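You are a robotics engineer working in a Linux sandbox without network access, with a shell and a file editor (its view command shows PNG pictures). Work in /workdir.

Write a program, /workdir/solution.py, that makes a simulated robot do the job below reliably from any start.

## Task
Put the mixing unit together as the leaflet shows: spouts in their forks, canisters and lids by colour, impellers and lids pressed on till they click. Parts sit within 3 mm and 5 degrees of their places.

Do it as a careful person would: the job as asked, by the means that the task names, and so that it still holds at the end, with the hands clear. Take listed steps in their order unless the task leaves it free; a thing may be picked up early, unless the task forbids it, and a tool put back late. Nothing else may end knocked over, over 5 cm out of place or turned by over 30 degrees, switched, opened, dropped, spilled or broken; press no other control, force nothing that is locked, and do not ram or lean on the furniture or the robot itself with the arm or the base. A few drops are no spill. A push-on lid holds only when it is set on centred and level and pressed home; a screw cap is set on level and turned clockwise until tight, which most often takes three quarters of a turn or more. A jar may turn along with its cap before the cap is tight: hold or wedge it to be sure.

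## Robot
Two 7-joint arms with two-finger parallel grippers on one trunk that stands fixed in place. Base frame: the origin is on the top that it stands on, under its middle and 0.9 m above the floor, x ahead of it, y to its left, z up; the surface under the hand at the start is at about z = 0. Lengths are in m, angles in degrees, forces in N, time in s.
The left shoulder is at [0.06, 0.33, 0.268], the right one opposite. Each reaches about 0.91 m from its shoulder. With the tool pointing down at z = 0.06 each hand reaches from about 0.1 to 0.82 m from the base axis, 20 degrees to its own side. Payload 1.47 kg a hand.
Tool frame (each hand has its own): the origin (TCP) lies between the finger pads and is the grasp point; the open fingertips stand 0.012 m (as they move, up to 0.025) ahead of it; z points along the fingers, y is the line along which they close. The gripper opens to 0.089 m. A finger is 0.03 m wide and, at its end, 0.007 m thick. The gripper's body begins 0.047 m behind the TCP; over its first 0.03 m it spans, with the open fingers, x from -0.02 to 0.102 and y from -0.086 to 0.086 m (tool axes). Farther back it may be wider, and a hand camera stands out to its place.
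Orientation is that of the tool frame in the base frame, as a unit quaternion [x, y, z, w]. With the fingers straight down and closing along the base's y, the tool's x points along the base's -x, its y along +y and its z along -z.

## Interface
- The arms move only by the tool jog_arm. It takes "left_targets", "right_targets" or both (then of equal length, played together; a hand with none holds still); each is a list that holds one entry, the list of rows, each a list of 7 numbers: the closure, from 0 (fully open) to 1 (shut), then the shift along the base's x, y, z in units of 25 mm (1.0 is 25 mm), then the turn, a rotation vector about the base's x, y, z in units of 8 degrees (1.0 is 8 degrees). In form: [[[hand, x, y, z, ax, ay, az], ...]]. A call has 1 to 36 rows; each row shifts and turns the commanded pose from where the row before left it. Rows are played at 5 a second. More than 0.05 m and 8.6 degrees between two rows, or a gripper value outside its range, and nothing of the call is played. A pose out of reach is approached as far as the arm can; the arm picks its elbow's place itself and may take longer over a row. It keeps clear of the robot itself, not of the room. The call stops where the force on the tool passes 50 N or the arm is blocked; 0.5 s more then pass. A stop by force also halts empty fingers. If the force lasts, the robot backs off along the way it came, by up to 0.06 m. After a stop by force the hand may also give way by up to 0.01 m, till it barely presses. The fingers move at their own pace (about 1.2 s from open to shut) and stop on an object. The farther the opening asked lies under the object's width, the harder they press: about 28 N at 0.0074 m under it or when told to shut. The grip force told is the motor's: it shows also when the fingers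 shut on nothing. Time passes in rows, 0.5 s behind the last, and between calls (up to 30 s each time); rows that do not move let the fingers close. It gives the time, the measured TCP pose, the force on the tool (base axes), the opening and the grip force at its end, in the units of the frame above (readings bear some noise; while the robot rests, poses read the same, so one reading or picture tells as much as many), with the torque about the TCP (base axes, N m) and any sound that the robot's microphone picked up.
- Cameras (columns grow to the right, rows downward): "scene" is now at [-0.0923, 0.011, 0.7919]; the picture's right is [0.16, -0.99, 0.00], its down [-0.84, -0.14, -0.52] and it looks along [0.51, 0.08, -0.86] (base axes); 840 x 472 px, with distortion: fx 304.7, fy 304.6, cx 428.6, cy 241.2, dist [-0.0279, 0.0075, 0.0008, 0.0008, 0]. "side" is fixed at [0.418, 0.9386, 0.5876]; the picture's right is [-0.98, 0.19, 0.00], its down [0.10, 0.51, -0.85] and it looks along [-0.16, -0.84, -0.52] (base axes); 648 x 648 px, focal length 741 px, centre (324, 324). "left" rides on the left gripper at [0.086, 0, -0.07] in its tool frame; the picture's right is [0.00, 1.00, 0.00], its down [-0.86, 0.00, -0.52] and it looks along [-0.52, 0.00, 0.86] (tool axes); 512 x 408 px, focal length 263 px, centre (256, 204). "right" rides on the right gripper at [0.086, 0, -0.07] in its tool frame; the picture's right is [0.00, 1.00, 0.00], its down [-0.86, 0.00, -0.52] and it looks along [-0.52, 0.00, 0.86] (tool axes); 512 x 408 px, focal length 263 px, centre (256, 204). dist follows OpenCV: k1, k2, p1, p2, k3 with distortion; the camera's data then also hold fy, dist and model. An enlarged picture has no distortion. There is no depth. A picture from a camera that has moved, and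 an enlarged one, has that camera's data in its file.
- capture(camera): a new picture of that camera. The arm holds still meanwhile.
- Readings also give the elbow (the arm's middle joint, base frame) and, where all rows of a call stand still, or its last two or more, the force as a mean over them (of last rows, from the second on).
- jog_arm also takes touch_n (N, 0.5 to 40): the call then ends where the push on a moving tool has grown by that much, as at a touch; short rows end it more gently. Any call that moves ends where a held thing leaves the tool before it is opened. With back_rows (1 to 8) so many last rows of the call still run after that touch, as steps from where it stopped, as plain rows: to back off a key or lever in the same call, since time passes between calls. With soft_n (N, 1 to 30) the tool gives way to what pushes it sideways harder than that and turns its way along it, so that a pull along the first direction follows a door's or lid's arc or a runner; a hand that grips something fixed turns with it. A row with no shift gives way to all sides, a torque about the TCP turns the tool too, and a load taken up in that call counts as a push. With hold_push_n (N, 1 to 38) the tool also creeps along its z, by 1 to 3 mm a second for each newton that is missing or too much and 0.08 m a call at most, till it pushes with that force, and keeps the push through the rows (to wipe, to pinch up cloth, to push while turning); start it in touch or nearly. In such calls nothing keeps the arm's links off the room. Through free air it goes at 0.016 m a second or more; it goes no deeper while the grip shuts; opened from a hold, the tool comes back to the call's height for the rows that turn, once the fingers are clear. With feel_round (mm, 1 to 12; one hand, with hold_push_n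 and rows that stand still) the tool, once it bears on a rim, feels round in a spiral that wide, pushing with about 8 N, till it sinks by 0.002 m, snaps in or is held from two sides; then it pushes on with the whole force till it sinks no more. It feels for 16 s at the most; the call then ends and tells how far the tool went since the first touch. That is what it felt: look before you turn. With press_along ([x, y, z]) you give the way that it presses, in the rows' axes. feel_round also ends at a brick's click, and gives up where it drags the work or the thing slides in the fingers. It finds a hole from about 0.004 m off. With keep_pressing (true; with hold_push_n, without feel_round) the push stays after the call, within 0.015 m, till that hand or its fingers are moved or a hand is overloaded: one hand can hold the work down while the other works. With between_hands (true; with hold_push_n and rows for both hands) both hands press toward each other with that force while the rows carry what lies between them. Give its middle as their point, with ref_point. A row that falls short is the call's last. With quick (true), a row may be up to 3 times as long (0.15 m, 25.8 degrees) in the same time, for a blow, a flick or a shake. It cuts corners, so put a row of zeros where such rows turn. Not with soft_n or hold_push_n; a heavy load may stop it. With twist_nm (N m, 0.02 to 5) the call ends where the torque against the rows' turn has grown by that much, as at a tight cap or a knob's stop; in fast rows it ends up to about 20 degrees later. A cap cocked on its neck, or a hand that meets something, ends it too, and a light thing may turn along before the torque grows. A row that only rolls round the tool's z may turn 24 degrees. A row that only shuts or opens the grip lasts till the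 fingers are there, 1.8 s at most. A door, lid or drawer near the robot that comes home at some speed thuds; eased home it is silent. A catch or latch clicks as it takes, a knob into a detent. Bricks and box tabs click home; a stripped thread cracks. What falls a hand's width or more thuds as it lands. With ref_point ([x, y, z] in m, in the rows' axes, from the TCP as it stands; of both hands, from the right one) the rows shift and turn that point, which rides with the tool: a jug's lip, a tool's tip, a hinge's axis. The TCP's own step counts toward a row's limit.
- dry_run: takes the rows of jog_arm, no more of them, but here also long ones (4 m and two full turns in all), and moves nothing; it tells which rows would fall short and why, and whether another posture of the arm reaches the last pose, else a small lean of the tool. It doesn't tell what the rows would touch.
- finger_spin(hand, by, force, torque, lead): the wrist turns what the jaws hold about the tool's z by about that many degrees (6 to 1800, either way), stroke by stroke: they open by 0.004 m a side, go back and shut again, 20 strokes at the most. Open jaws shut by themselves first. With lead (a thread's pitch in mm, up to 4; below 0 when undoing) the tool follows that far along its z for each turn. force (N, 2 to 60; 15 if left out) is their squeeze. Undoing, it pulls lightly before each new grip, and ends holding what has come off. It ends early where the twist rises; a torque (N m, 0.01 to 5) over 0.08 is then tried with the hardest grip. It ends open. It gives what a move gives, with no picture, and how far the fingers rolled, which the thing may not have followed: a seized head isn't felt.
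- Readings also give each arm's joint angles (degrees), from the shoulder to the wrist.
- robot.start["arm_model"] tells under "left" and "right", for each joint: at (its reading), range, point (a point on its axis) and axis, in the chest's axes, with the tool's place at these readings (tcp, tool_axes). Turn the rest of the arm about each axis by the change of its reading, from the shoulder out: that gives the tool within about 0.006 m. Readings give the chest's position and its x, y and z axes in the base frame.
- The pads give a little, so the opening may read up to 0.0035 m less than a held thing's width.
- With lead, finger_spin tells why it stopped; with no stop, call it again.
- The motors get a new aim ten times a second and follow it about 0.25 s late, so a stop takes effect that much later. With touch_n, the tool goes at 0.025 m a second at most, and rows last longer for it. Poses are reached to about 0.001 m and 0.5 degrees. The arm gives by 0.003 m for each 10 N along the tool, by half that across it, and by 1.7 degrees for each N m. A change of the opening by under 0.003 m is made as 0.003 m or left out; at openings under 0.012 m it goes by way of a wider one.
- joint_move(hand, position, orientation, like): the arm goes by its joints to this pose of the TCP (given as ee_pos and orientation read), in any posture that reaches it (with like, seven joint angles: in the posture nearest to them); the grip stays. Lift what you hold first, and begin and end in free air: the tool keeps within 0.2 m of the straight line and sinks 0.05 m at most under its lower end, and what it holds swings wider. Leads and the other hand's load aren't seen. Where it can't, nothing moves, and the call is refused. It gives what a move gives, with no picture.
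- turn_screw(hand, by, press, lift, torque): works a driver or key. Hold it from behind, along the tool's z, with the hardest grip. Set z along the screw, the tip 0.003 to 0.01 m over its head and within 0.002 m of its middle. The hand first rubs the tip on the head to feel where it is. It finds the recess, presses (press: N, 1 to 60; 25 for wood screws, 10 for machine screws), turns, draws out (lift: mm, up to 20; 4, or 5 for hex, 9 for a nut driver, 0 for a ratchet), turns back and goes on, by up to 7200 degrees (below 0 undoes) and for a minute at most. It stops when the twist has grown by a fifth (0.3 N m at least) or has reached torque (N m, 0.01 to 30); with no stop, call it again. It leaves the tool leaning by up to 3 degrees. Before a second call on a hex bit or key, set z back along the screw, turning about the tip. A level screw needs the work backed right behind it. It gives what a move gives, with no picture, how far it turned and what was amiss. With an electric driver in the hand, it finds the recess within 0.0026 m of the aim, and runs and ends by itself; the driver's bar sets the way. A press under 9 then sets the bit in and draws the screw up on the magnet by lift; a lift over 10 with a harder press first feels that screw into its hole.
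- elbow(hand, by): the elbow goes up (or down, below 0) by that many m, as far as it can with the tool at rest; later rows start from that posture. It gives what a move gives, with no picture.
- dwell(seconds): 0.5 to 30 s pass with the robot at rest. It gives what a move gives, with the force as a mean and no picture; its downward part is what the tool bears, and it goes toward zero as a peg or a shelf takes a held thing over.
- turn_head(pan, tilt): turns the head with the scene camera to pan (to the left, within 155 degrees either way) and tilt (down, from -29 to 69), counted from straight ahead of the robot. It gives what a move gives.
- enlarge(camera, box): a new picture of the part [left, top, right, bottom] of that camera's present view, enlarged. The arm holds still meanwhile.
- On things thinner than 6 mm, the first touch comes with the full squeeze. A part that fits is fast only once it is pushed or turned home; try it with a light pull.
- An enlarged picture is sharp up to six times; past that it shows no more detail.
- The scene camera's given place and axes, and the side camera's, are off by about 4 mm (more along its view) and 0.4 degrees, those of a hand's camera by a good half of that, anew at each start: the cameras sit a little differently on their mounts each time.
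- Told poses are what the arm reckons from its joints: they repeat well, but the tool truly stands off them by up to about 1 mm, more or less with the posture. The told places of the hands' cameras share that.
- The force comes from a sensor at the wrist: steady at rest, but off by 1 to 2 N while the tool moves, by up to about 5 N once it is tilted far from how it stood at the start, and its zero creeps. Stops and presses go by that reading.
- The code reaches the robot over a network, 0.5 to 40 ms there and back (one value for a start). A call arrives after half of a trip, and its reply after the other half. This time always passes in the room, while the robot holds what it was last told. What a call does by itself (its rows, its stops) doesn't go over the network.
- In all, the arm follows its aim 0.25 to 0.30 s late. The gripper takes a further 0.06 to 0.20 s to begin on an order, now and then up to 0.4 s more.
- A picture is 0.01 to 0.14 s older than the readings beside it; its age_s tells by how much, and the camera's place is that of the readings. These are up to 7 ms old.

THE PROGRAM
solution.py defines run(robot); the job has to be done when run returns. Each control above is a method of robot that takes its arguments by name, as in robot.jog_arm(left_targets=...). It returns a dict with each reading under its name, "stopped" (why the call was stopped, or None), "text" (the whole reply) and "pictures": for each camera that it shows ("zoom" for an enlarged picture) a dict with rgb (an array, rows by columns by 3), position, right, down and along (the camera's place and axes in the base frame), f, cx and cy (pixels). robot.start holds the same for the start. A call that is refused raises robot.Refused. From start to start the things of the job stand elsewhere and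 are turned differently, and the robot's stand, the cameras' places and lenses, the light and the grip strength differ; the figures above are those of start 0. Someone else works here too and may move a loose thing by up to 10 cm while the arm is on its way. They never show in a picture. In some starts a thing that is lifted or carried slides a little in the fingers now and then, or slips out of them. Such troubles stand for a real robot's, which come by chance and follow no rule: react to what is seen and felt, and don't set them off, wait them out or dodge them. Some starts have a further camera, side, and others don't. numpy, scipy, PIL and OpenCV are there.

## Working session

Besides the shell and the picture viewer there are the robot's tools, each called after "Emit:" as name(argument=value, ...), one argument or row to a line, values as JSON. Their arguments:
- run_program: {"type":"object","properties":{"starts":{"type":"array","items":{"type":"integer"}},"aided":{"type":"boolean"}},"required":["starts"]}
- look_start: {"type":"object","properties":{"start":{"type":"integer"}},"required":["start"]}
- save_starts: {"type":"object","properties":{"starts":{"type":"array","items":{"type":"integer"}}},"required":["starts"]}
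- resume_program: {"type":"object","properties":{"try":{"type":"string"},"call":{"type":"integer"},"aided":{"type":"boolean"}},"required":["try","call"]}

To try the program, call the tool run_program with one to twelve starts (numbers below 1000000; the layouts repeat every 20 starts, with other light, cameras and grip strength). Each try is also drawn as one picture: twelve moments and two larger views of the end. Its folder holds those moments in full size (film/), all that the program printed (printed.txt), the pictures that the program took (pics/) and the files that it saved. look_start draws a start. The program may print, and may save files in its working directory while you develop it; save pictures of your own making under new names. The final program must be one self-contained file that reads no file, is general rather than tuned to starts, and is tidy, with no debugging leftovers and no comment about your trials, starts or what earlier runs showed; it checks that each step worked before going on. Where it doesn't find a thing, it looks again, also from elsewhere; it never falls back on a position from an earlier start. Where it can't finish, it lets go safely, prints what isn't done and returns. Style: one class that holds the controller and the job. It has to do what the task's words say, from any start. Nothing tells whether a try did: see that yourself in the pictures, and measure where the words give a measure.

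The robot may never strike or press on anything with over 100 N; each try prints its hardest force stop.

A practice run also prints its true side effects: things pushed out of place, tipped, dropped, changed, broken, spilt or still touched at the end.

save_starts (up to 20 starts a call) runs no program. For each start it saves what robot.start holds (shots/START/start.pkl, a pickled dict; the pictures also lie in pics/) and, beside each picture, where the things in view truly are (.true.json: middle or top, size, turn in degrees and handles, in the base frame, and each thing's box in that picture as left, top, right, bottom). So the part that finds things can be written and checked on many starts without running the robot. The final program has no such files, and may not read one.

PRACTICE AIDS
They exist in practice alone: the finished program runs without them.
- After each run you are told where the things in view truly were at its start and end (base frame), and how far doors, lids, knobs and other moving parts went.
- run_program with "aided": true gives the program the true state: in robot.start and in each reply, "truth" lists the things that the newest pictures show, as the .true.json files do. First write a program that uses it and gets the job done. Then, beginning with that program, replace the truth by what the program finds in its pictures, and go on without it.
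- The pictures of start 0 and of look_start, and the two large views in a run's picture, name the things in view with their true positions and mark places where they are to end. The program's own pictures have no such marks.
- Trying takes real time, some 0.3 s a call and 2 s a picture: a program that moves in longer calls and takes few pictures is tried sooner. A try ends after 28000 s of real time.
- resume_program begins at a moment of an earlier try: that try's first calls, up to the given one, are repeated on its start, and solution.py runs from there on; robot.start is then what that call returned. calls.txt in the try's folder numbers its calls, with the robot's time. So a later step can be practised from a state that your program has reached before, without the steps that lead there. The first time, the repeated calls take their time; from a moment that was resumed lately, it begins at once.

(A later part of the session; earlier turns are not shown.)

```bash
cd /workdir && cat src/c_vision.py
```

```text
# --------------------------------------------------------------------------------------- vision

COLOURS = {  # hue in degrees, saturation in per cent, value
    "red": ((-12, 9), (45, 100), (50, 255)),
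    "brown": ((14, 23), (28, 62), (40, 200)),
    "tan": ((25, 35), (38, 56), (170, 255)),
    "yellow": ((39, 58), (52, 100), (90, 255)),
    "green": ((80, 150), (24, 100), (50, 255)),
    "blue": ((190, 230), (22, 100), (40, 255)),
    "white": ((-60, 300), (0, 22), (125, 255)),
    "grey": ((-60, 300), (0, 20), (0, 255)),
    "black": ((-60, 300), (0, 17), (0, 100)),
}
CELL = 0.004


def make_view(picture):
    """A picture with the pose of its camera (x right, y down, z along the view)."""
    pose = shift(*picture["position"])
    pose[:3, :3] = np.column_stack([picture["right"], picture["down"], picture["along"]])
    rgb = np.asarray(picture["rgb"], np.float32)
    return SimpleNamespace(rgb=cv2.GaussianBlur(rgb, (0, 0), 0.7), pose=pose, f=picture["f"],
                           centre=np.array([picture["cx"], picture["cy"]]) - 0.5,
                           size=np.array(rgb.shape[1::-1]), screens=[], layers={})


def project(view, points):
    local = apply(inverse(view.pose), points)
    return view.centre + view.f * local[..., :2] / np.maximum(local[..., 2:], 1e-4)


def sample(image, pixels):
    """Interpolated values of an image at a two-dimensional array of pixel positions."""
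    return cv2.remap(image, pixels.astype(np.float32), None, cv2.INTER_LINEAR,
                     borderMode=cv2.BORDER_REPLICATE)


def in_frame(view, points, margin=4):
    pixels = project(view, points)
    return np.all((pixels > margin) & (pixels < view.size - 1 - margin), axis=-1)


def unhidden(view, points, screens):
    """Which points are not behind any of the screens, things with a model and a pose."""
    seen = np.ones(len(points), bool)
    for screen in [*view.screens, *screens]:
        model, pose = screen.model, screen.pose
        local_eye = apply(inverse(pose), view.pose[:3, 3])
        corners = model.triangles - local_eye
        facing = np.einsum("ij,ij->i", unit(corners[:, 0]), model.normals) < -1e-3
        rays = apply(inverse(pose), points) - local_eye
        middle = corners.mean((0, 1))
        reach = np.linalg.norm(corners - middle, axis=2).max()
        near = np.flatnonzero(seen & (np.linalg.norm(np.cross(unit(rays), middle), axis=1) < reach))
        if len(near) and facing.any():
            rays = (rays[near] - 0.0005 * unit(rays[near])).astype(np.float32)
            a, b, c = rays @ np.linalg.inv(corners[facing]).astype(np.float32).transpose(2, 1, 0)
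            seen[near] = ~np.any((a > 0) & (b > 0) & (c > 0) & (a + b + c > 1), axis=1)
    return seen


def outline(view, model, pose, screens=(), count=400):
    """Points on the creases and silhouettes that the view should show.

    Each has its pixel, the normal there, the colour (if any) that begins on that side, and a weight
    that lets the short sides of a thing count nearly as much as the long ones."""
    eye = apply(inverse(pose), view.pose[:3, 3])
    facing = np.einsum("ij,ij->i", eye - model.triangles[:, 0], model.normals)[model.sides]
    shown = np.flatnonzero((facing.max(1) > 0) & (model.sharp | (facing.min(1) <= 0)))
    ends = apply(pose, model.ends[shown])
    rays = unit(ends - view.pose[:3, 3])
    run = np.r_[0, np.cumsum(view.f * np.linalg.norm(rays[:, 1] - rays[:, 0], axis=1))]
    place = np.interp(np.arange(0.5, run[-1], 1.5), run, np.arange(len(run)))
    edge = place.astype(int)
    along = ends[edge, 1] - ends[edge, 0]
    points = ends[edge, 0] + (place - edge)[:, None] * along
    keep = np.flatnonzero(in_frame(view, points))
    stride = max(1, len(keep) // count)
    keep = keep[::stride]
    keep = keep[unhidden(view, points[keep], [SimpleNamespace(model=model, pose=pose), *screens])]
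    points, along, edge = points[keep], along[keep], shown[edge[keep]]
    side = facing[edge].argmax(1)
    near, far = (model.colours[model.sides[edge, which]] for which in (side, 1 - side))
    pixels = project(view, points)
    normals = unit(project(view, points + 1e-4 * unit(along)) - pixels)[:, ::-1] * np.outer(1 - 2 * side, (1, -1))
    weights = 1 / (np.sum(normals @ normals.T > 0.8, axis=1) + 0.15 * len(points))
    return SimpleNamespace(points=points, pixels=pixels, normals=normals, weights=weights / weights.sum(),
                           colours=np.where((near != far) | (facing[edge].min(1) <= 0), near, ""),
                           length=stride * len(points))


def nearest_edges(view, edges, reach):
    """How far along each normal the picture has an edge, and how clear (0 to 1) that edge is.

    If the colour that is named for it begins somewhere near, other edges count for less."""
    window = np.ceil(max(reach, 0.005 / metres_per_pixel(view, edges.points.mean(0))))
    steps = np.arange(-window - 2, window + 3)
    lines = edges.pixels[:, None] + steps[:, None] * edges.normals[:, None]
    tangents = edges.normals[:, None, ::-1] * (1, -1)
    profile = np.mean([sample(view.rgb, lines + k * tangents) for k in (-1.5, 0, 1.5)], axis=0)
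    slope = np.linalg.norm(profile[:, 2:] - profile[:, :-2], axis=2)
    slope /= 0.04 * (profile[:, 1:-1].mean(2) + 60)
    before, here, after = slope[:, :-2], slope[:, 1:-1], slope[:, 2:]
    clarity = np.clip((here - 0.7) / 2, 0, 1) * (here >= before) * (here > after)
    match = colour_match(profile, edges.colours, True)
    border = 0.25 + match[:, 4:] * (1 - match[:, :-4])
    clarity *= border / np.max(border * (clarity > 0.2), axis=1, keepdims=True).clip(border)
    offsets = steps[2:-2] + np.clip((after - before) / (4 * here - 2 * before - 2 * after + 1e-6), -1, 1)
    clarity *= np.abs(offsets) < reach + 1
    best = np.argmax(clarity * np.sqrt(here) * np.exp(-1.5 * (offsets / reach) ** 2), axis=1)
    rows = np.arange(len(best))
    return offsets[rows, best], clarity[rows, best]


def surface(view, model, pose, screens=(), count=150):
    """Points on the painted faces that the view should show, with their colours."""
    sight = unit(apply(inverse(pose), view.pose[:3, 3]) - model.triangles.mean(1))
    share = model.areas * np.clip(np.sum(sight * model.normals, axis=1), 0, 1) ** 2 * (model.colours != "")
    random = np.random.default_rng(0)
    faces = random.choice(len(share), count, p=share / share.sum())
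    points = apply(pose, np.einsum("ij,ijk->ik", random.dirichlet([1] * 3, count), model.triangles[faces]))
    seen = in_frame(view, points)
    seen &= unhidden(view, points, [SimpleNamespace(model=model, pose=pose), *screens])
    return points[seen], model.colours[faces[seen]]


def layers(view, scale):
    """The picture reduced by a whole factor: maps of edge direction, of each colour and of stripes."""
    if scale not in view.layers:
        width, height = view.size // scale
        rgb = cv2.resize(view.rgb[:height * scale, :width * scale], (width, height), interpolation=cv2.INTER_AREA)
        across, down = (cv2.Sobel(rgb, cv2.CV_32F, dx, 1 - dx) / 4 for dx in (1, 0))
        doubled = np.sum((across + 1j * down) ** 2, axis=2)
        doubled /= np.abs(doubled) + (0.08 * (rgb.mean(2) + 60)) ** 2
        maps = view.layers[scale] = {"edge": np.dstack([doubled.real, doubled.imag]), **colour_maps(rgb)}
        ruled = np.linalg.norm(cv2.GaussianBlur(maps["edge"] * maps["grey"][..., None], (0, 0), 3), axis=2)
        maps["striped"] = np.clip(4 * ruled - 2, 0, 1)
    return view.layers[scale]


def colour_maps(rgb):
    """For each named colour, how well (0 to 1) each pixel matches it."""
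    hue, saturation, value = cv2.split(cv2.cvtColor(rgb, cv2.COLOR_RGB2HSV))
    saturation = 100 * saturation * value / (value + 20)
    hue = wrap(hue - 120) + 120
    maps = {}
    for colour, bands in COLOURS.items():
        maps[colour] = 1
        for channel, (low, high), fade in zip((hue, saturation, value), bands, (6, 12, 40)):
            maps[colour] *= np.clip(1 + np.minimum(channel - low, high - channel) / fade, 0, 1)
    return maps


def colour_match(rgb, colours, in_shade):
    """How well (0 to 1) the pixels in each row match the colour that is named for it."""
    match = np.zeros(rgb.shape[:2])
    for gain in (1, 2) if in_shade else (1,):
        for colour, fitness in colour_maps(np.minimum(gain * rgb, 255)).items():
            match = np.maximum(match, fitness * (colours == colour)[:, None])
    return match


def shaded(view, points):
    """Whether the points are so near that they lie in the hand's shade."""
    return np.linalg.norm(points.mean(0) - view.pose[:3, 3]) < 0.16


def metres_per_pixel(view, point):
    return max(apply(inverse(view.pose), point)[2], 0.03) / view.f


def likeness(view, item, pose, moves, grain, screens):
    """How well the item matches the picture, taken at a grain in metres, after each of the moves.

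    A pose that shows more of the item counts for more."""
    edges = outline(view, item.model, pose, screens, 130)
    spots, colours = surface(view, item.model, pose, screens, 50)
    if len(edges.points) < 15 or len(spots) < 5:
        return np.zeros(len(moves))
    scale = max(1, round(grain / metres_per_pixel(view, spots.mean(0))))
    maps = layers(view, scale)

    def under(image, points):
        local = apply(inverse(view.pose), points).T[:, :, None], (moves @ view.pose[:3, :3]).T[:, None]
        x, y, z = np.add(*map(np.float32, local))
        pixels = [np.float32(view.f / scale) * side / z + np.float32((middle + 0.5) / scale - 0.5)
                  for side, middle in zip((x, y), view.centre)]
        return cv2.remap(image, *pixels, cv2.INTER_NEAREST)

    expected = edges.weights * (edges.normals @ (1, -1j)) ** 2
    match = (np.complex64(expected) @ under(maps["edge"], edges.points).view(np.complex64)[..., 0]).real
    paint = sum(under(maps[colour], spots[colours == colour]).sum(0) for colour in set(colours)) / len(spots)
    return match * (1 - (0.3 if shaded(view, spots) else 0.9) * (1 - paint)) * edges.length ** 0.3


def slide(view, item, pose, radius, freedom, screens):
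    """Shifts the item over a grid in its two freest directions. Returns the best match and the pose there."""
    ways = freedom[:3, :3].T
    ways = unit(ways[np.argsort(np.linalg.norm(np.cross(ways, (pose - view.pose)[:3, 3]), axis=1))[1:]])
    grain = max(radius / 20, 0.0005)
    steps = np.arange(-int(radius / grain), int(radius / grain) + 1) * grain
    moves = np.dstack(np.meshgrid(steps, steps)).reshape(-1, 2) @ ways
    match = likeness(view, item, pose, moves, grain, screens)
    return match.max(), shift(*moves[match.argmax()] * match.any()) @ pose


def leeway(millimetres, degrees, frame=np.eye(4)):
    """How far a pose may be off, along and about the axes of a frame: one column for each way."""
    return np.kron(np.eye(2), frame[:3, :3]) * np.r_[np.divide(millimetres, 1000), np.radians(degrees)]


def middle_of(item, pose):
    return apply(pose, (0, 0, item.height / 2))


def nudged(item, pose, twist):
    """The pose after a twist, in base axes, about the item's middle."""
    middle = shift(*middle_of(item, pose))
    return middle @ from_twist(twist) @ inverse(middle) @ pose


def fit(views, item, poses_of, numbers, reaches, screens):
    """Adjusts numbers, each expected within about 1 of 0, till the item's edges lie on the pictures'.

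    poses_of(numbers) gives the item's pose in each view; reaches are the search widths in mm."""
    numbers = np.array(numbers, float)
    unity = np.eye(len(numbers))
    for reach in reaches:
        stiffness, pull = unity.copy(), -numbers
        variants = zip(*[poses_of(numbers + 1e-3 * step) for step in unity])
        for view, pose, others in zip(views, poses_of(numbers), variants):
            edges = outline(view, item.model, pose, screens, 600)
            if len(edges.points) < 10:
                continue
            width = max(2.5, reach / 1000 / metres_per_pixel(view, edges.points.mean(0)))
            offsets, clarity = nearest_edges(view, edges, width)
            moved = project(view, apply_each(others @ inverse(pose), edges.points)) - edges.pixels
            slopes = np.sum(moved * edges.normals, axis=2) / 1e-3
            weights = clarity / (1 + (offsets / width) ** 2) ** 2 / width ** 2 * min(1, 80 / len(offsets))
            stiffness += (slopes * weights) @ slopes.T
            pull += slopes @ (weights * offsets)
        numbers += np.linalg.solve(stiffness, pull)
    return numbers


def agreement(view, model, pose, screens, colour_share=0.45):
    """How much (0 to 1) of the model's edges and colours the picture bears out."""
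    edges = outline(view, model, pose, screens)
    if len(edges.points) < 30:
        return 0.0
    tolerance = max(1.0, 0.0003 / metres_per_pixel(view, edges.points.mean(0)))
    offsets, clarity = nearest_edges(view, edges, 2.5 * tolerance)
    spots, colours = surface(view, model, pose, screens, 300)
    paint = 0.0
    if len(spots) > 7:
        paint = colour_match(sample(view.rgb, project(view, spots)[:, None]), colours, shaded(view, spots)).mean()
    return (1 - colour_share * (1 - paint)) * edges.weights @ (np.sqrt(clarity) * (np.abs(offsets) < tolerance))


def refine(view, item, pose, freedom, screens):
    """The item's pose within a few mm of the given one, and how well it matches the picture."""
    numbers = fit([view], item, lambda n: [nudged(item, pose, freedom @ n)], np.zeros(6),
                  (3, 2.5, 2, 1.5, 1, 0.7, 0.5), screens)
    pose = nudged(item, pose, freedom @ numbers)
    return agreement(view, item.model, pose, screens), pose


def best(matches):
    return max(matches, key=lambda match: match[0], default=(0.0, None))


def register(view, item, guesses, radius, freedom, screens, tries=1):
    """The match and the pose of the item within a radius of one of the guesses."""
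    swing = np.r_[0, 0, 0, max(freedom[3:, 3:].T, key=np.linalg.norm)]
    rough = [slide(view, item, guess, radius, freedom, screens) for guess in guesses]
    matches = []
    for _, pose in sorted(rough, key=lambda match: -match[0])[:tries]:
        if radius > 0.012:
            _, pose = best(slide(view, item, nudged(item, pose, share * swing), 0.01, freedom, screens)
                           for share in (0, -0.5, 0.5, -1, 1))
        matches.append(refine(view, item, pose, freedom, screens))
    return best(matches)


def by_spout(view, item, pose, screens):
    """The pose, turned so that the spout lies where the picture shows one, or else where it is hidden."""
    def evidence(turned):
        shown = outline(view, item.spout.model, turned, screens).length * metres_per_pixel(view, pose[:3, 3])
        return max(slide(view, item.spout, turned, 0.001, np.eye(6), screens)[0], 0.6 * (shown < 0.03))

    return max((pose @ turn("z", angle) for angle in item.spout.turns), key=evidence)


def follow(view, item, radius, still, cases, screens):
    """The match and the pose of an item that may have stayed, within the freedom still, or have moved.

    Each case of moving has its freedom and its turns, and must match clearly better than those before."""
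    match = refine(view, item, item.pose, still, screens)
    for freedom, turns in cases:
        if match[0] < 0.75:
            guesses = [nudged(item, item.pose, np.r_[0, 0, 0, np.radians(swing)]) for swing in turns]
            other = register(view, item, [item.pose, *guesses], radius, freedom, screens, 4)
            if other[0] > match[0] + 0.1 + 4 * distance(match[1], other[1]):
                match = other
    return match


def from_above(view, colour, height):
    """A grid of points at a height over the bench, and how well each matches a colour in the view."""
    xs, ys = np.meshgrid(np.arange(-0.1, 0.9, CELL), np.arange(-0.8, 0.9, CELL))
    points = np.dstack([xs, ys, np.full_like(xs, height)])
    return points, sample(layers(view, 2)[colour], (project(view, points) - 0.5) / 2) * in_frame(view, points)


def find_trays(view, screens):
    """The yellow trays in the view, each with its pose, its area and a solid for the room over it."""
    points, yellow = from_above(view, "yellow", 0.008)
    mask = ((yellow > 0.5) & (clearance(points, screens) > 0.01)).astype(np.uint8)
    for operation, size in ((cv2.MORPH_OPEN, 2), (cv2.MORPH_CLOSE, 9)):
        mask = cv2.morphologyEx(mask, operation, np.ones((size, size), np.uint8))
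    trays = []
    for contour in cv2.findContours(mask, cv2.RETR_EXTERNAL, cv2.CHAIN_APPROX_SIMPLE)[0]:
        if cv2.contourArea(contour) * CELL ** 2 > 0.012:
            middle, size, angle = cv2.minAreaRect(contour)
            trays.append(SimpleNamespace(
                pose=shift(*points[0, 0, :2] + CELL * np.array(middle)) @ turn("z", angle), area=np.prod(size),
                solids=[solid(*500 * CELL * np.array(size), -500, 500)]))
    return trays


def seeds(view, item, height, screens):
    """Places at a height with a patch of the item's colour and size; those on a tray come first."""
    points, patch = from_above(view, item.colour, height)
    inner, outer = (cv2.GaussianBlur(patch, (0, 0), k * item.patch / CELL) for k in (1, 2.5))
    tray = cv2.GaussianBlur(from_above(view, "yellow", height)[1], (0, 0), 0.03 / CELL)
    score = (inner - 0.9 * outer) * (1 + 6 * tray) * in_frame(view, points)
    peaks = (score > 0.06) & (score == cv2.dilate(score, np.ones((9, 9), np.uint8)))
    points = points[peaks][np.argsort(-score[peaks])]
    return points[unhidden(view, points, screens) & (clearance(points, screens) > 0.004)]


def discover(view, item, screens, stance, place, radius):
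    """The best match of the item within a radius of a place; stance is how it stands, but for place and heading."""
    spot = apply(stance, item.spot)
    period = item.repeat if tilt(stance) < 1 else 360
    turns = np.arange(0, period or 1, min(12, np.degrees(0.012 / item.radius)))
    freedom = leeway((10, 10, 0), (0, 0, 5 * bool(period)))
    matches = []
    found = seeds(view, item, spot[2], screens)
    for seed in found[np.linalg.norm((found - place)[:, :2], axis=1) < radius][:8]:
        guesses = [shift(*seed) @ turn("z", angle) @ shift(*-spot) @ stance for angle in turns]
        score, pose = register(view, item, guesses, max(0.025, 0.6 * item.radius), freedom, screens)
        if item.spout and score > 0.3:
            score, pose = refine(view, item, by_spout(view, item, pose, screens), freedom, screens)
        if in_frame(view, apply(pose, item.corners)).mean() > 0.7 and clearance(apply(pose, item.spot), screens) > 0:
            matches.append((agreement(view, item.detail, pose, screens, 0.9), pose))
        if best(matches)[0] > item.sure + 0.2:
            break
    return best(matches)


def clumps(views, item, screens, place):
    """Points in the free space about a place at which the views all show the item's colours, the likeliest first.

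    Colour that a known thing accounts for counts little."""
    steps = np.arange(-0.22, 0.221, CELL)
    points = np.stack(np.meshgrid(place[0] + steps, place[1] + steps, np.arange(0.006, 0.28, CELL)), -1)
    room = clearance(points, screens)
    votes = (room > 0.003) & (np.minimum(room, points[..., 2]) < 2 * item.radius)
    for view in views:
        patch = np.max([layers(view, 2)[colour] for colour in item.colours], axis=0)
        fresh = np.pad(np.ones_like(patch[2:, 2:]), 1)
        for screen in [*view.screens, *screens]:
            triangles = screen.model.triangles[np.isin(screen.model.colours, ["", *item.colours])]
            for corners in project(view, apply(screen.pose, triangles)) / 2:
                if np.abs(corners).max() < 2000:
                    cv2.fillConvexPoly(fresh, corners.astype(int), 0.4)
        pixels = (project(view, points.reshape(len(steps), -1, 3)) - 0.5) / 2
        votes = votes * (0.15 + sample(patch * fresh, pixels).reshape(room.shape))
    votes = gaussian_filter(votes, 0.3 * item.radius / CELL, mode="constant") * (room > 0.003)
    votes *= (votes > 2 * 0.15 ** len(views)) * np.exp(-np.linalg.norm((points - place)[..., :2], axis=-1) / 0.12)
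    found = []
    while len(found) < 10 and votes.any():
        found.append(points[np.unravel_index(votes.argmax(), votes.shape)])
        votes[np.linalg.norm(points - found[-1], axis=-1) < 0.9 * item.radius] = 0
    return found


def weigh(views, item, pose, screens):
    """Fits the item freely to all the views. Returns the evidence for it there, its match and its pose."""
    freedom = leeway((5, 5, 5), (5, 5, 5))
    for reaches in ((4, 3, 2.5, 2), (2, 1.5, 1, 0.7, 0.5)):
        numbers = fit(views, item, lambda n: [nudged(item, pose, freedom @ n)] * len(views), np.zeros(6), reaches, screens)
        pose = nudged(item, pose, freedom @ numbers)
    lengths = np.array([outline(view, item.detail, pose, screens).length + 1 for view in views])
    score = np.average([agreement(view, item.detail, pose, screens, 0.7) for view in views], weights=lengths)
    corners = apply(pose, item.corners)
    room = min(clearance(corners, screens).min() + 0.012, corners[:, 2].min())
    rests = np.interp(room, (-0.007, -0.0005, 0.02, 0.06), (0, 1, 1, 0))
    known = any(other.kind == item.kind and np.linalg.norm(middle_of(other, other.pose) - middle_of(item, pose)) < 0.009
                for other in screens)
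    return (score - 0.3) * lengths.sum() ** 0.8 * rests * (not known), score, pose


def tumble(views, item, screens, middle):
    """Like weigh, for an item that lies anyhow about a point: tries many poses and varies the best ones."""
    random = np.random.default_rng(0)
    lattice = np.array([*itertools.product(range(-4, 5), repeat=3)])

    def settle(pose, grain):
        match = sum(likeness(view, item, pose, grain * lattice, grain, ()) for view in views)
        return match.max(), shift(*grain * lattice[match.argmax()]) @ pose

    poses = []
    for _ in range(400 if item.repeat else 100):
        stance = turn("x", random.choice([0, 90, 180])) @ turn("z", 90 * random.integers(4))
        slope = from_twist(np.r_[0, 0, 0, random.normal(0, random.choice([0, 0.4]), 3)])
        poses.append(shift(*middle) @ turn("z", random.uniform(0, 360)) @ slope @ stance @ shift(z=-item.height / 2))
    for share, count in ((0.11, 24), (0.07, 16), (0.045, 10), (0.03, 4)):
        ranked = sorted((settle(pose, share * item.radius) for pose in poses), key=lambda match: -match[0])[:count]
        poses = [nudged(item, pose, np.r_[0, 0, 0, random.normal(0, spread * share, 3)])
                 for _, pose in ranked for spread in (0, 1, 1, 1.5, 1.5, 2)]
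    pose = best(weigh(views, item, pose, screens) for _, pose in ranked)[2]
    waist = at(z=item.waist)
    poses = [pose, pose @ waist @ turn("x", 180) @ inverse(waist)]
    if item.spout:
        poses += [by_spout(view, item, pose, screens) for pose in poses for view in views]
    return best(weigh(views, item, pose, screens) for pose in poses)


def camera_error(views, item, seen, screens):
    """Reconciles the poses at which one camera saw a thing on the bench in several views.

    Returns the worst view's match, the camera's offset from its told pose, and the thing's pose."""
    mount, stand = leeway((3, 3, 3), (0.3, 0.3, 0.3)), leeway((10, 10, 0), (0, 0, 1))

    def poses_of(numbers):
        pose = nudged(item, seen[-1], stand @ numbers[6:])
        return [view.pose @ inverse(view.pose @ from_twist(mount @ numbers[:6])) @ pose for view in views]

    def residuals(numbers):
        corners = item.corners[::20]
        errors = [project(view, apply(a, corners)) - project(view, apply(b, corners))
                  for view, a, b in zip(views, poses_of(numbers), seen)]
        return np.r_[np.ravel(errors) / 3, numbers]

    numbers = least_squares(residuals, np.zeros(12)).x
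    numbers = fit(views, item, poses_of, numbers, (4, 4, 3, 3, 2.5, 2.5, 2, 2, 1.5, 1.5, 1, 1, 1, 1), screens)
    score = min(agreement(view, item.model, pose, screens) for view, pose in zip(views, poses_of(numbers)))
    return score, from_twist(mount @ numbers[:6]), nudged(item, seen[-1], stand @ numbers[6:])
```

```bash
cd /workdir && cat src/a_geometry.py src/b_models.py
```

```text
"""Assembles the drinks machine's mixing unit in the order that its leaflet shows.

Things are found by fitting 3D models of them to the edges in camera pictures. Each part is taken
with a grip that clears its neighbours, measured again in the hand, brought over its seat with the
hand's camera, set down by touch, and checked before the next one is fetched.

Poses are 4x4 matrices in metres. A model's origin is the middle of its foot; +x is its front.
"""
import itertools
from types import SimpleNamespace

import cv2
import numpy as np
from scipy.ndimage import gaussian_filter
from scipy.optimize import least_squares
from scipy.spatial.transform import Rotation


# ---------------------------------------------------------------------------------------- poses

def shift(x=0.0, y=0.0, z=0.0):
    pose = np.eye(4)
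    pose[:3, 3] = x, y, z
    return pose


def turn(axis, degrees):
    pose = np.eye(4)
    i, j = {"x": (1, 2), "y": (2, 0), "z": (0, 1)}[axis]
    pose[i, i] = pose[j, j] = np.cos(np.radians(degrees))
    pose[j, i] = np.sin(np.radians(degrees))
    pose[i, j] = -pose[j, i]
    return pose


def from_twist(twist):
    """The pose for three shifts and a rotation vector."""
    pose = shift(*twist[:3])
    pose[:3, :3] = Rotation.from_rotvec(twist[3:]).as_matrix()
    return pose


def to_twist(pose):
    return np.r_[pose[:3, 3], Rotation.from_matrix(pose[:3, :3]).as_rotvec()]


def inverse(pose):
    return np.linalg.inv(pose)


def apply(pose, points):
    return np.asarray(points) @ pose[:3, :3].T + pose[:3, 3]


def apply_each(poses, points):
    poses = np.reshape(poses, (-1, 4, 4))
    return points @ poses[:, :3, :3].transpose(0, 2, 1) + poses[:, None, :3, 3]


def unit(vectors):
    return vectors / np.maximum(np.linalg.norm(vectors, axis=-1, keepdims=True), 1e-12)


def wrap(degrees, period=360.0):
    return (degrees + period / 2) % period - period / 2


def heading(pose):
    return np.degrees(np.arctan2(pose[1, 0], pose[0, 0]))


def tilt(pose):
    return np.degrees(np.arccos(np.clip(pose[2, 2], -1, 1)))


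def distance(a, b):
    return np.linalg.norm(a[:3, 3] - b[:3, 3])


# --------------------------------------------------------------------------------------- meshes

def circle(radius, z, count=48):
    angles = np.arange(count) * 2 * np.pi / count
    return np.c_[radius * np.cos(angles), radius * np.sin(angles), np.full(count, z)]


def oblong(half_x, half_y, z, corner=0.0):
    """A rectangular ring, with rounded corners if a corner radius is given."""
    ring = []
    for quarter, signs in enumerate([(1, 1), (-1, 1), (-1, -1), (1, -1)]):
        for angle in np.radians(90 * quarter + np.linspace(0, 90, 5 if corner else 1)):
            ring.append([signs[0] * (half_x - corner) + corner * np.cos(angle),
                         signs[1] * (half_y - corner) + corner * np.sin(angle), z])
    return np.array(ring)


def loft(rings, paint, pose=np.eye(4)):
    """A skin over rings (in mm) that run from the foot up the outside and down the inside.

    paint names one colour, or one for each band. Returns triangles and their colours."""
    paints = paint if isinstance(paint, list) else [paint] * (len(rings) - 1)
    triangles, colours = [], []
    for low, high, colour in zip(rings, rings[1:], paints):
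        low_next, high_next = np.roll(low, -1, axis=0), np.roll(high, -1, axis=0)
        triangles += [np.stack([low, low_next, high_next], 1), np.stack([low, high_next, high], 1)]
        colours += [colour] * (2 * len(low))
    return apply(pose, np.concatenate(triangles) / 1000), colours


def lathe(profile, paint, pose=np.eye(4), count=48):
    return loft([circle(radius, z, count) for radius, z in profile], paint, pose)


def block(xs, ys, zs, paint):
    half_x, half_y = abs(xs[1] - xs[0]) / 2, abs(ys[1] - ys[0]) / 2
    rings = [oblong(0, 0, zs[0]), oblong(half_x, half_y, zs[0]),
             oblong(half_x, half_y, zs[1]), oblong(0, 0, zs[1])]
    return loft(rings, paint, shift(np.mean(xs) / 1000, np.mean(ys) / 1000))


def mesh(*pieces, plain=()):
    """Joins lofts into a model. The plain ones hide what is behind them but give no edges."""
    triangles = np.concatenate([piece[0] for piece in pieces + tuple(plain)])
    colours = np.concatenate([piece[1] for piece in pieces + tuple(plain)])
    edged = np.arange(len(triangles)) < sum(len(piece[0]) for piece in pieces)
    normals = np.cross(triangles[:, 1] - triangles[:, 0], triangles[:, 2] - triangles[:, 0])
    areas = np.linalg.norm(normals, axis=1) / 2
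    real = areas > 1e-11
    triangles, colours, areas, normals = triangles[real], colours[real], areas[real], unit(normals[real])
    owner = {}
    for face in np.flatnonzero(edged[real]):
        corners = [tuple(corner) for corner in np.round(triangles[face], 7)]
        owner.update({(corners[i - 1], corners[i]): face for i in range(3)})
    shared = [edge for edge in owner if edge[0] < edge[1] and edge[::-1] in owner]
    ends = np.array(shared).reshape(-1, 2, 3)
    sides = np.array([(owner[edge], owner[edge[::-1]]) for edge in shared], int).reshape(-1, 2)
    bend = np.sum(normals[sides[:, 0]] * normals[sides[:, 1]], axis=1)
    sharp = (bend < 0.6) | (colours[sides[:, 0]] != colours[sides[:, 1]])
    useful = sharp | (bend < 0.9999)
    return SimpleNamespace(triangles=triangles, colours=colours, normals=normals, areas=areas,
                           ends=ends[useful], sides=sides[useful], sharp=sharp[useful])


def joined(things):
    """One model of several things as they stand, in the frame of the first."""
    pieces, count = [], 0
    for item in things:
        model, pose = item.model, inverse(things[0].pose) @ item.pose if pieces else np.eye(4)
        pieces.append(dict(vars(model), triangles=apply(pose, model.triangles), ends=apply(pose, model.ends),
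                           normals=model.normals @ pose[:3, :3].T, sides=model.sides + count))
        count += len(model.triangles)
    return SimpleNamespace(**{key: np.concatenate([piece[key] for piece in pieces]) for key in pieces[0]})


# ------------------------------------------------------------------- the things (sizes in mm)

def at(x=0.0, y=0.0, z=0.0):
    return shift(x / 1000, y / 1000, z / 1000)


def spout(radius, start, bend, end_z, paint):
    """A pipe that runs from start to bend, both (x, z), and there turns down to end_z."""
    section = circle(radius, 0, 16)
    pivot = shift(bend[0] - radius - 0.2, 0, bend[1] - radius - 0.2)
    frames = [shift(start[0], 0, start[1])]
    frames += [pivot @ turn("y", angle) @ shift(z=radius + 0.2) for angle in range(0, 91, 18)]
    frames += [shift(bend[0], 0, end_z) @ turn("y", 90)]
    rings = [apply(frame @ turn("y", 90), section) for frame in frames]
    return loft(rings + [np.tile([bend[0], 0, end_z], (16, 1))], paint)


def tub(profile, paint):
    """A closed body with rounded corners, from rings of (half x, half y, z, corner radius)."""
    ends = [(1e-3, 1e-3, ring[2], 1e-3) for ring in (profile[0], profile[-1])]
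    return loft([oblong(*ring) for ring in [ends[0], *profile, ends[1]]], paint)


def fence(half_x, half_y, foot, knee, top, paint, pose):
    """A low wall with a lead-in that holds a part in its place."""
    profile = [(0, foot), (0, top), (2.2, knee), (2.2, foot), (0, foot)]
    return loft([oblong(half_x - inset, half_y - inset, z) for inset, z in profile], paint, pose)


def solid(half_x, half_y, low, high, corner=0.0, pose=np.eye(4)):
    """An upright prism with rounded corners, for keeping clear of things."""
    return (pose @ at(z=(low + high) / 2),
            np.array([half_x, half_y, (high - low) / 2]) / 1000, corner / 1000)


def clearance(points, things):
    """How far each point is from the nearest of the things; below 0 inside one."""
    nearest = np.full(np.shape(points)[:-1], np.inf)
    for item in things:
        for frame, half, corner in item.solids:
            x, y, z = np.moveaxis(np.abs(apply(inverse(item.pose @ frame), points)) - half, -1, 0)
            nearest = np.minimum(nearest, beyond(beyond(x + corner, y + corner) - corner, z))
    return nearest


def beyond(a, b):
    """The signed distance from a square corner, given those from its two sides."""
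    return np.hypot(np.maximum(a, 0), np.maximum(b, 0)) + np.minimum(np.maximum(a, b), 0)


def thing(kind, model, solids, colour, repeat, **more):
    """What is known of one thing.

    colour is the one it is searched by, repeat the turn in degrees after which it looks the same (0 if
    round), detail a model that tells it from look-alikes, and sure the match needed for that. A part
    also has its width in the grip, the height of the fingertips over its foot (both in mm), and the
    drop that is left to its seat where the fingers can go no lower."""
    corners = np.unique(model.triangles.reshape(-1, 3).round(4), axis=0)
    middle = (corners.min(0) + corners.max(0)) / 2
    shown = model.areas * (model.colours == colour) * np.clip(model.normals[:, 2] + 0.1, 0, 1)
    item = SimpleNamespace(
        kind=kind, name=kind, model=model, detail=model, solids=solids, colour=colour, colours=[colour], repeat=repeat,
        bulk=np.array([*itertools.product(*map(np.linspace, corners.min(0), corners.max(0), (5, 7, 2)))]),
        corners=corners, height=corners[:, 2].max(), radius=np.linalg.norm(corners - middle, axis=1).max(),
        spot=np.average(model.triangles.mean(1), 0, shown), patch=0.35 * np.sqrt(shown.sum()),
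        sure=0.45, spout=None, swing=86, drop=0.0, click=0.0, pose=None, place=None, upset=False, mounted=False)
    vars(item).update(more)
    return item


def make_chassis():
    pieces = [block((-117.5, 117.5), (-97.4, 97.4), (3, 6.8), ""), fence(27.3, 78.4, 8.3, 11, 13.7, "black", at(88))]
    solids = [solid(118, 98, 0, 6), solid(27.7, 78.7, 0, 14, pose=at(88)),
              solid(34, 94, 0, 40, pose=at(20)), solid(50, 94, 0, 126, pose=at(-64))]
    for y, colour in ((-50, "green"), (50, "brown")):
        pieces += [lathe([(0, 40), (19, 40), (19, 45), (18.1, 48), (0, 48)], "white", at(18, y), 24),
                   lathe([(2.95, 48), (2.95, 59), (1.95, 61), (0, 61)], "", at(18, y), 12),
                   fence(45.8, 29.4, 116.1, 120, 124.1, colour, at(-64, y)),
                   block((-105.2, -22.8), (y - 24.6, y + 24.6), (115.8, 116), colour)]
        solids += [solid(19, 19, 0, 48, 19, at(18, y)), solid(3, 3, 0, 61, 3, at(18, y)),
                   solid(4, 10.6, 0, 66, pose=at(50, y))]
        for side in (-1, 1):
            top = np.array([0, 1.4 * side, 0])
            rings = [oblong(4, 2.4, 40), oblong(4, 2.4, 59), oblong(4, 1, 66) + top, oblong(0, 0, 66) + top]
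            pieces.append(loft(rings, "black", at(50, y + 8.15 * side)))
    plain = [block((-114, -14), (-94, 94), (6, 115.8), ""), block((-14, 54), (-94, 94), (6, 40), "black")]
    return thing("chassis", mesh(*pieces, plain=plain), solids, "green", 360, sure=0.3)


def make_leaflet():
    slope = at(96) @ turn("y", -28)
    triangles, colours = block((-3, 0), (-210, 210), (0, 300), "white")
    solids = [solid(3, 210, 0, 300, pose=slope), solid(50, 210, 0, 150, pose=at(-46))]
    return thing("leaflet", mesh((apply(slope, triangles), colours)), solids, "white", 360, sure=0.5)


def make_pan():
    profile = [(20, 71, 0, 1), (22, 73, 0, 2), (24, 75, 2, 4), (24, 75, 19.7, 4), (23.7, 74.7, 20, 3.7),
               (22, 70, 19.8, 0.1), (23.5, 74, 19.5, 2)]
    body = loft([oblong(*ring) for ring in profile], ["black"] * 5 + [""])
    bars = [block((-22, 22), (y - 2, y + 2), (19.7, 19.8), "white") for y in range(-68, 69, 8)]
    grille = [block((-22, 22), (-71, 71), (0, 19.7), "grey")]
    return thing("pan", mesh(body, bars[0], bars[-1], plain=grille), [solid(24, 75, 0, 20)], "grey", 180,
                 sure=0.48, colours=["striped", "black"], detail=mesh(body, *bars, plain=grille),
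                 width=48, tips=13, waist=10, drop=0.013)


def make_impeller():
    profile = [(0, 0), (15.4, 0), (15.4, 2.9), (6.8, 2.9), (6.8, 20.5), (6.45, 21.5), (5.5, 22), (0, 22)]
    solids = [solid(15.5, 15.5, 0, 5, 15.5), solid(7, 7, 0, 22, 7)]
    return thing("impeller", mesh(lathe(profile, "red")), solids, "red", 0,
                 sure=0.35, swing=18, width=14, tips=8, waist=2, drop=0.003, click=0.0015)


def spouted(body, pipe, step):
    """A model of a spout alone, with the turns that leave the body behind it looking the same."""
    return SimpleNamespace(model=mesh(pipe, plain=[(body[0], [""] * len(body[1]))]),
                           turns=sorted(range(-180, 180, step), key=abs))


def make_chamber():
    body = lathe([(19.6, 0), (23.6, 0), (23.6, 42), (19.6, 42), (19.6, 0)], "blue")
    pipe = spout(4.85, (23, 19.3), (60, 17.7), 8, "blue")
    solids = [solid(23.6, 23.6, 0, 42, 23.6), solid(21, 5, 8, 24, pose=at(44))]
    return thing("chamber", mesh(body, pipe), solids, "blue", 360,
                 sure=0.35, width=47, tips=19, waist=21, spout=spouted(body, pipe, 4))


def make_funnel():
    profile = [(12, 0), (17, 0), (18.8, 3), (18.8, 8), (23.6, 8), (28, 22), (28, 38), (25, 38),
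               (25, 22), (12, 8), (12, 0)]
    return thing("funnel", mesh(lathe(profile, "white")), [solid(28, 28, 0, 38, 28)], "white", 0,
                 sure=0.55, width=55, tips=18, waist=30)


def make_cover():
    profile = [(12, 0), (23, 0), (24.3, 2), (24.3, 6), (28, 6), (28, 16), (12, 16), (12, 0)]
    return thing("cover", mesh(lathe(profile, "black")), [solid(28, 28, 0, 16, 28)], "black", 0,
                 sure=0.4, width=55, tips=7, waist=11, drop=0.005)


def make_canister(colour):
    powder = "tan" if colour == "green" else "brown"
    profile = [(42.6, 26, z, 4.9) for z in (0, 15.4, 51.1, 70)] + [(40.6, 24, z, 3) for z in (70, 57.4)]
    body = tub(profile, ["", "", colour, "white", "white", "white", powder])
    pipe = spout(7.9, (42, 27.4), (83.5, 27.4), 17, "white")
    solids = [solid(42.6, 26, 0, 70, 5), solid(25, 8, 17, 36, pose=at(67))]
    return thing("canister", mesh(body, pipe), solids, powder, 360, colours=[colour, powder],
                 width=52, tips=40, waist=35, spout=spouted(body, pipe, 180))


def make_lid(colour):
    edge = [(1.6, 6), (0.5, 6.5), (0, 7.6), (0, 13.4), (0.3, 14.7), (1.6, 15)]
    profile = [(38.8, 22, z, 0.8) for z in (0.5, 6)] + [(43.25 - e, 26.85 - e, z, 1.62 - e) for e, z in edge]
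    return thing("lid", mesh(tub(profile, colour)), [solid(43.5, 27, 0, 15)], colour, 180,
                 sure=0.5, width=54, tips=6, waist=10.5, click=0.002)


def make_parts(chassis):
    """The parts in the leaflet's order, each with the thing that it rests on and its seat there."""
    pan = make_pan()
    pan.below, pan.seat = chassis, at(88, 0, 8)
    lanes = []
    for y, colour, drink in ((-50, "green", "tea"), (50, "brown", "coffee")):
        chamber, funnel, canister = make_chamber(), make_funnel(), make_canister(colour)
        lane = [(make_impeller(), chassis, at(18, y, 48)), (chamber, chassis, at(18, y, 40)),
                (funnel, chamber, at(z=34)), (make_cover(), funnel, at(z=32)),
                (canister, chassis, at(-64, y, 116)), (make_lid(colour), canister, at(z=64))]
        for part, below, seat in lane:
            part.name, part.below, part.seat = f"{drink} {part.kind}", below, seat
        lanes.append([part for part, _, _ in lane])
    return [pan] + [part for pair in zip(*lanes) for part in pair]


def make_robot_base():
    """The arms' columns and the head's post, in the base frame."""
    solids = [solid(42, 42, 0, 100, 42), solid(75, 22, 0, 105, pose=at(10)), solid(50, 20, 0, 700, pose=at(-5))]
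    columns = []
    for y in (-330, 330):
        solids.append(solid(47, 47, 0, 320, 47, at(60, y)))
        columns.append(lathe([(65, 0), (65, 12), (47, 12), (47, 170), (70, 220), (70, 320), (0, 320)],
                             "", at(60, y), 12))
    base = thing("robot", mesh(plain=columns), solids, "", 360)
    base.pose = np.eye(4)
    return base


# -------------------------------------------------------------------------------------- the hand

HANDS = ("left", "right")
SHOULDER = {"left": np.array([0.06, 0.33]), "right": np.array([0.06, -0.33])}
SIDE = {"left": 1, "right": -1}
WRIST = np.array([0, 0, -0.247])
ELBOW_HEIGHT = 0.51
FULL_GAP = 0.089
HOVER = 0.07
PLAY = 0.006
TRAY_FLOOR = 0.004
DOWN = turn("x", 180)
CAMERA = shift(0.086, 0, -0.0707) @ turn("y", -31.07) @ turn("z", 90)


def fingertip(gap):
    """How far the fingertips stand ahead of the TCP at an opening."""
    return np.interp(gap * 1000, [0, 13, 31, 48.6, 62, 76, 89], [24.4, 25.2, 25.2, 23.4, 21.2, 17.3, 12.5]) / 1000


def finger_screen(gap):
    """The fingers as a model that hides things from the hand's camera."""
    pad, tip = gap * 500 + 0.8, fingertip(gap) * 1000
    pieces = []
    for side in (-1, 1):
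        pieces += [block((-17, 17), (side * pad, side * (pad + 8)), (tip - 43, tip + 1), ""),
                   block((-9, 9), (side * pad, side * (pad + 15)), (tip - 43, tip - 9), ""),
                   block((-16, 16), (side * pad, side * (pad + 20)), (tip - 75, tip - 40), ""),
                   block((-8, 8), (side * pad, side * (pad + 50)), (tip - 75, tip - 48), "")]
    return mesh(plain=pieces)


def hand_points(gap):
    """Points on the outside of the hand, in the tool frame."""
    pad, tip = gap * 500, fingertip(gap) * 1000
    knuckle = [np.interp(gap * 1000, (13, 56, 89), values) for values in ((59, 76, 87), (-44, -55, -70))]
    sheets = [((-16, -8, 0, 8, 16), (pad, tip), (pad + 7.5, tip), 2),
              ((-16, 16), (pad + 7.5, tip), (pad + 7.5, tip - 42), 5),
              ((-8, 8), (pad + 14, tip - 10), (pad + 14, tip - 42), 4),
              ((-8, 8), (pad + 14, tip - 42), knuckle, 6),
              ((-24, 0, 24), (8, -47), (53, -47), 4),
              ((-57, -30, 30), (20, -83), (20, -120), 2),
              ((76, 92, 108), (14, -66), (14, -100), 2),
              ((-35, 35), (35, -150), (35, -290), 5)]
    return np.array([(x, side * y, z) for xs, start, end, count in sheets
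                     for x in xs for y, z in np.linspace(start, end, count) for side in (-1, 1)]) / 1000


def grips(part):
    """Ways to hold a part: the tool's pose in the part's frame, and a cost for being unusual."""
    spins = {"pan": (90,), "canister": (0, 180), "chamber": (0, 180, -20, 20, 160, 200, -40, 40)}
    offsets = {"pan": (0, -22, 22, -56, 56, -69, 69), "canister": (0, -15, 15), "lid": (0, -12, 12)}
    for spin, offset, lean in itertools.product(spins.get(part.kind, (0,)), offsets.get(part.kind, (0,)),
                                                (0, -12, 12, -24, 24, -36, 36)):
        corner = np.sign(lean) * max(2, 16 - 0.6 * abs(lean))
        grip = (turn("z", spin) @ at(offset + corner, 0, part.tips) @ turn("y", lean)
                @ shift(-0.016 * np.sign(lean), 0, fingertip(part.width / 1000)) @ DOWN)
        cost = max(lean / 8, -lean / 12) + abs(offset) / 15 + abs(wrap(spin, 180)) / 30
        yield grip, cost
        if abs(lean) == 24 and not offset:
            yield grip @ at(19 * np.sign(lean), 0, -2), cost + 3


def jaws(part):
    """Where the fingers can close on a part: the width there, and frames whose y is the line of closing."""
    spins, along = {"pan": ((90, 270), 55), "canister": ((0, 180), 25), "lid": ((0, 180), 30)}.get(
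        part.kind, (range(0, 360, 15), 0))
    levels = {"impeller": {31: [2], 14: [18]}, "chamber": {47: [10, 21, 32]}, "canister": {52: [15, 35, 55]}}
    for width, heights in levels.get(part.kind, {part.width: [part.waist]}).items():
        yield width / 1000, [turn("z", spin) @ at(x, 0, z)
                             for spin in spins for x in {0, -along, along} for z in heights]
    yield part.height, [turn("z", spin) @ at(0, part.width / 2 - 7, 500 * part.height) @ turn("x", roll)
                        for spin in spins for roll in (-90, 90)]


def odd_grips(part, width, frames):
    """Like grips, for a part that has fallen: from any side that is up and where the part lets the fingers by.

    They cost less the more pad is left around the place of touch, and the less of the turn to upright."""
    tip = fingertip(width)
    skin = np.r_[part.corners, part.model.triangles.mean(1)]
    for frame, lean in itertools.product(frames, range(0, 360, 10)):
        way = frame @ turn("y", lean) @ DOWN
        _, slant, upward = (part.pose @ way)[2, :3]
        if abs(slant) > 0.6 or upward > -0.45:
            continue
        cost = max(0, 140 - tilt(way)) / 1.5 + 8 * (abs(slant) + upward) + distance(frame, at(z=part.waist)) / 0.01
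        for margin, side in itertools.product((2, 3.5, 6, 11), (0, -1, 1)):
            grip = way @ at(side * (16 - margin), 0, margin - 1000 * tip)
            x, y, z = apply(inverse(grip), skin).T
            if not np.any((abs(x) < 0.018) & (z < tip + 0.002) & ((abs(y) > width / 2 + 0.002) | (z < -0.04))):
                yield grip, cost + 12 / margin


def tipped(part, grip, degrees):
    """The part's pose once it is tipped over its edge so that the hand which holds it leans less."""
    pose = from_twist(np.r_[0, 0, 0, np.radians(degrees) * unit(np.cross(grip[:3, 2], (0, 0, -1)))])
    edge = part.corners[apply(pose, part.corners)[:, 2].argmin()]
    return shift(*edge * (1, 1, 0) - apply(pose, edge)) @ pose


def alike(part, pose, step=10):
    """The poses in which the part looks as it does in this one."""
    return np.array([pose @ turn("z", angle) for angle in range(0, 360, part.repeat or step)])


def misfit(part, pose):
    """How far any corner of the part is from where it would be in this pose, or in one that looks the same."""
    offsets = apply_each(alike(part, pose, 1), part.corners[::5]) - apply(part.pose, part.corners[::5])
    return np.linalg.norm(offsets, axis=2).max(1).min()


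def polar(hand, tool):
    """The wrist's distance and bearing from the shoulder, and the hand's twist against that bearing."""
    x, y = apply(tool, WRIST)[:2] - SHOULDER[hand]
    bearing = np.degrees(np.arctan2(y, x))
    return np.hypot(x, y), bearing, wrap(heading(tool) - bearing)


def wrist_joint(hand, tools):
    """Where the wrist's bulky joint is for each tool pose: beside the hand's axis, toward the shoulder."""
    wrists, axes = apply_each(tools, WRIST[None])[:, 0], tools[:, :3, 2]
    inward = ((*SHOULDER[hand], 0) - wrists) * (1, 1, 0)
    return wrists + 0.076 * unit(np.cross(axes, np.cross(inward, axes)))


def strain(hand, tool):
    """A cost for a pose near the ends of the arm's reach or of the wrist's turn."""
    radius, _, twist = polar(hand, tool)
    excess = [(abs(twist) - 120) / 28, (0.23 - radius) / 0.025, (radius - 0.5) / 0.1]
    return radius + np.sum(np.maximum(excess, 0) ** 2) if 0.18 < radius < 0.7 else np.inf


def between(start, end, share):
    """The pose that share of the way from start to end."""
    return start @ from_twist(share * to_twist(inverse(start) @ end))


def sweep(hand, start, start_twist, end):
    """Poses from start to end that swing round the shoulder and never wind the wrist past its stop."""
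    a, b = (np.array([*polar(hand, tool), apply(tool, WRIST)[2]]) for tool in (start, end))
    a[2] = start_twist
    leans = [turn("z", -heading(tool)) @ shift(*-tool[:3, 3]) @ tool for tool in (start, end)]
    count = max(abs(b[1] + b[2] - a[1] - a[2]) / 7.5, distance(start, end) / 0.04, 1)
    poses = []
    for share in np.linspace(0, 1, int(np.ceil(count)) + 1):
        radius, bearing, twist, height = a + share * (b - a)
        poses.append(shift(*SHOULDER[hand], height) @ turn("z", bearing) @ shift(radius) @ turn("z", twist)
                     @ between(*leans, share) @ shift(*-WRIST))
    return poses
```

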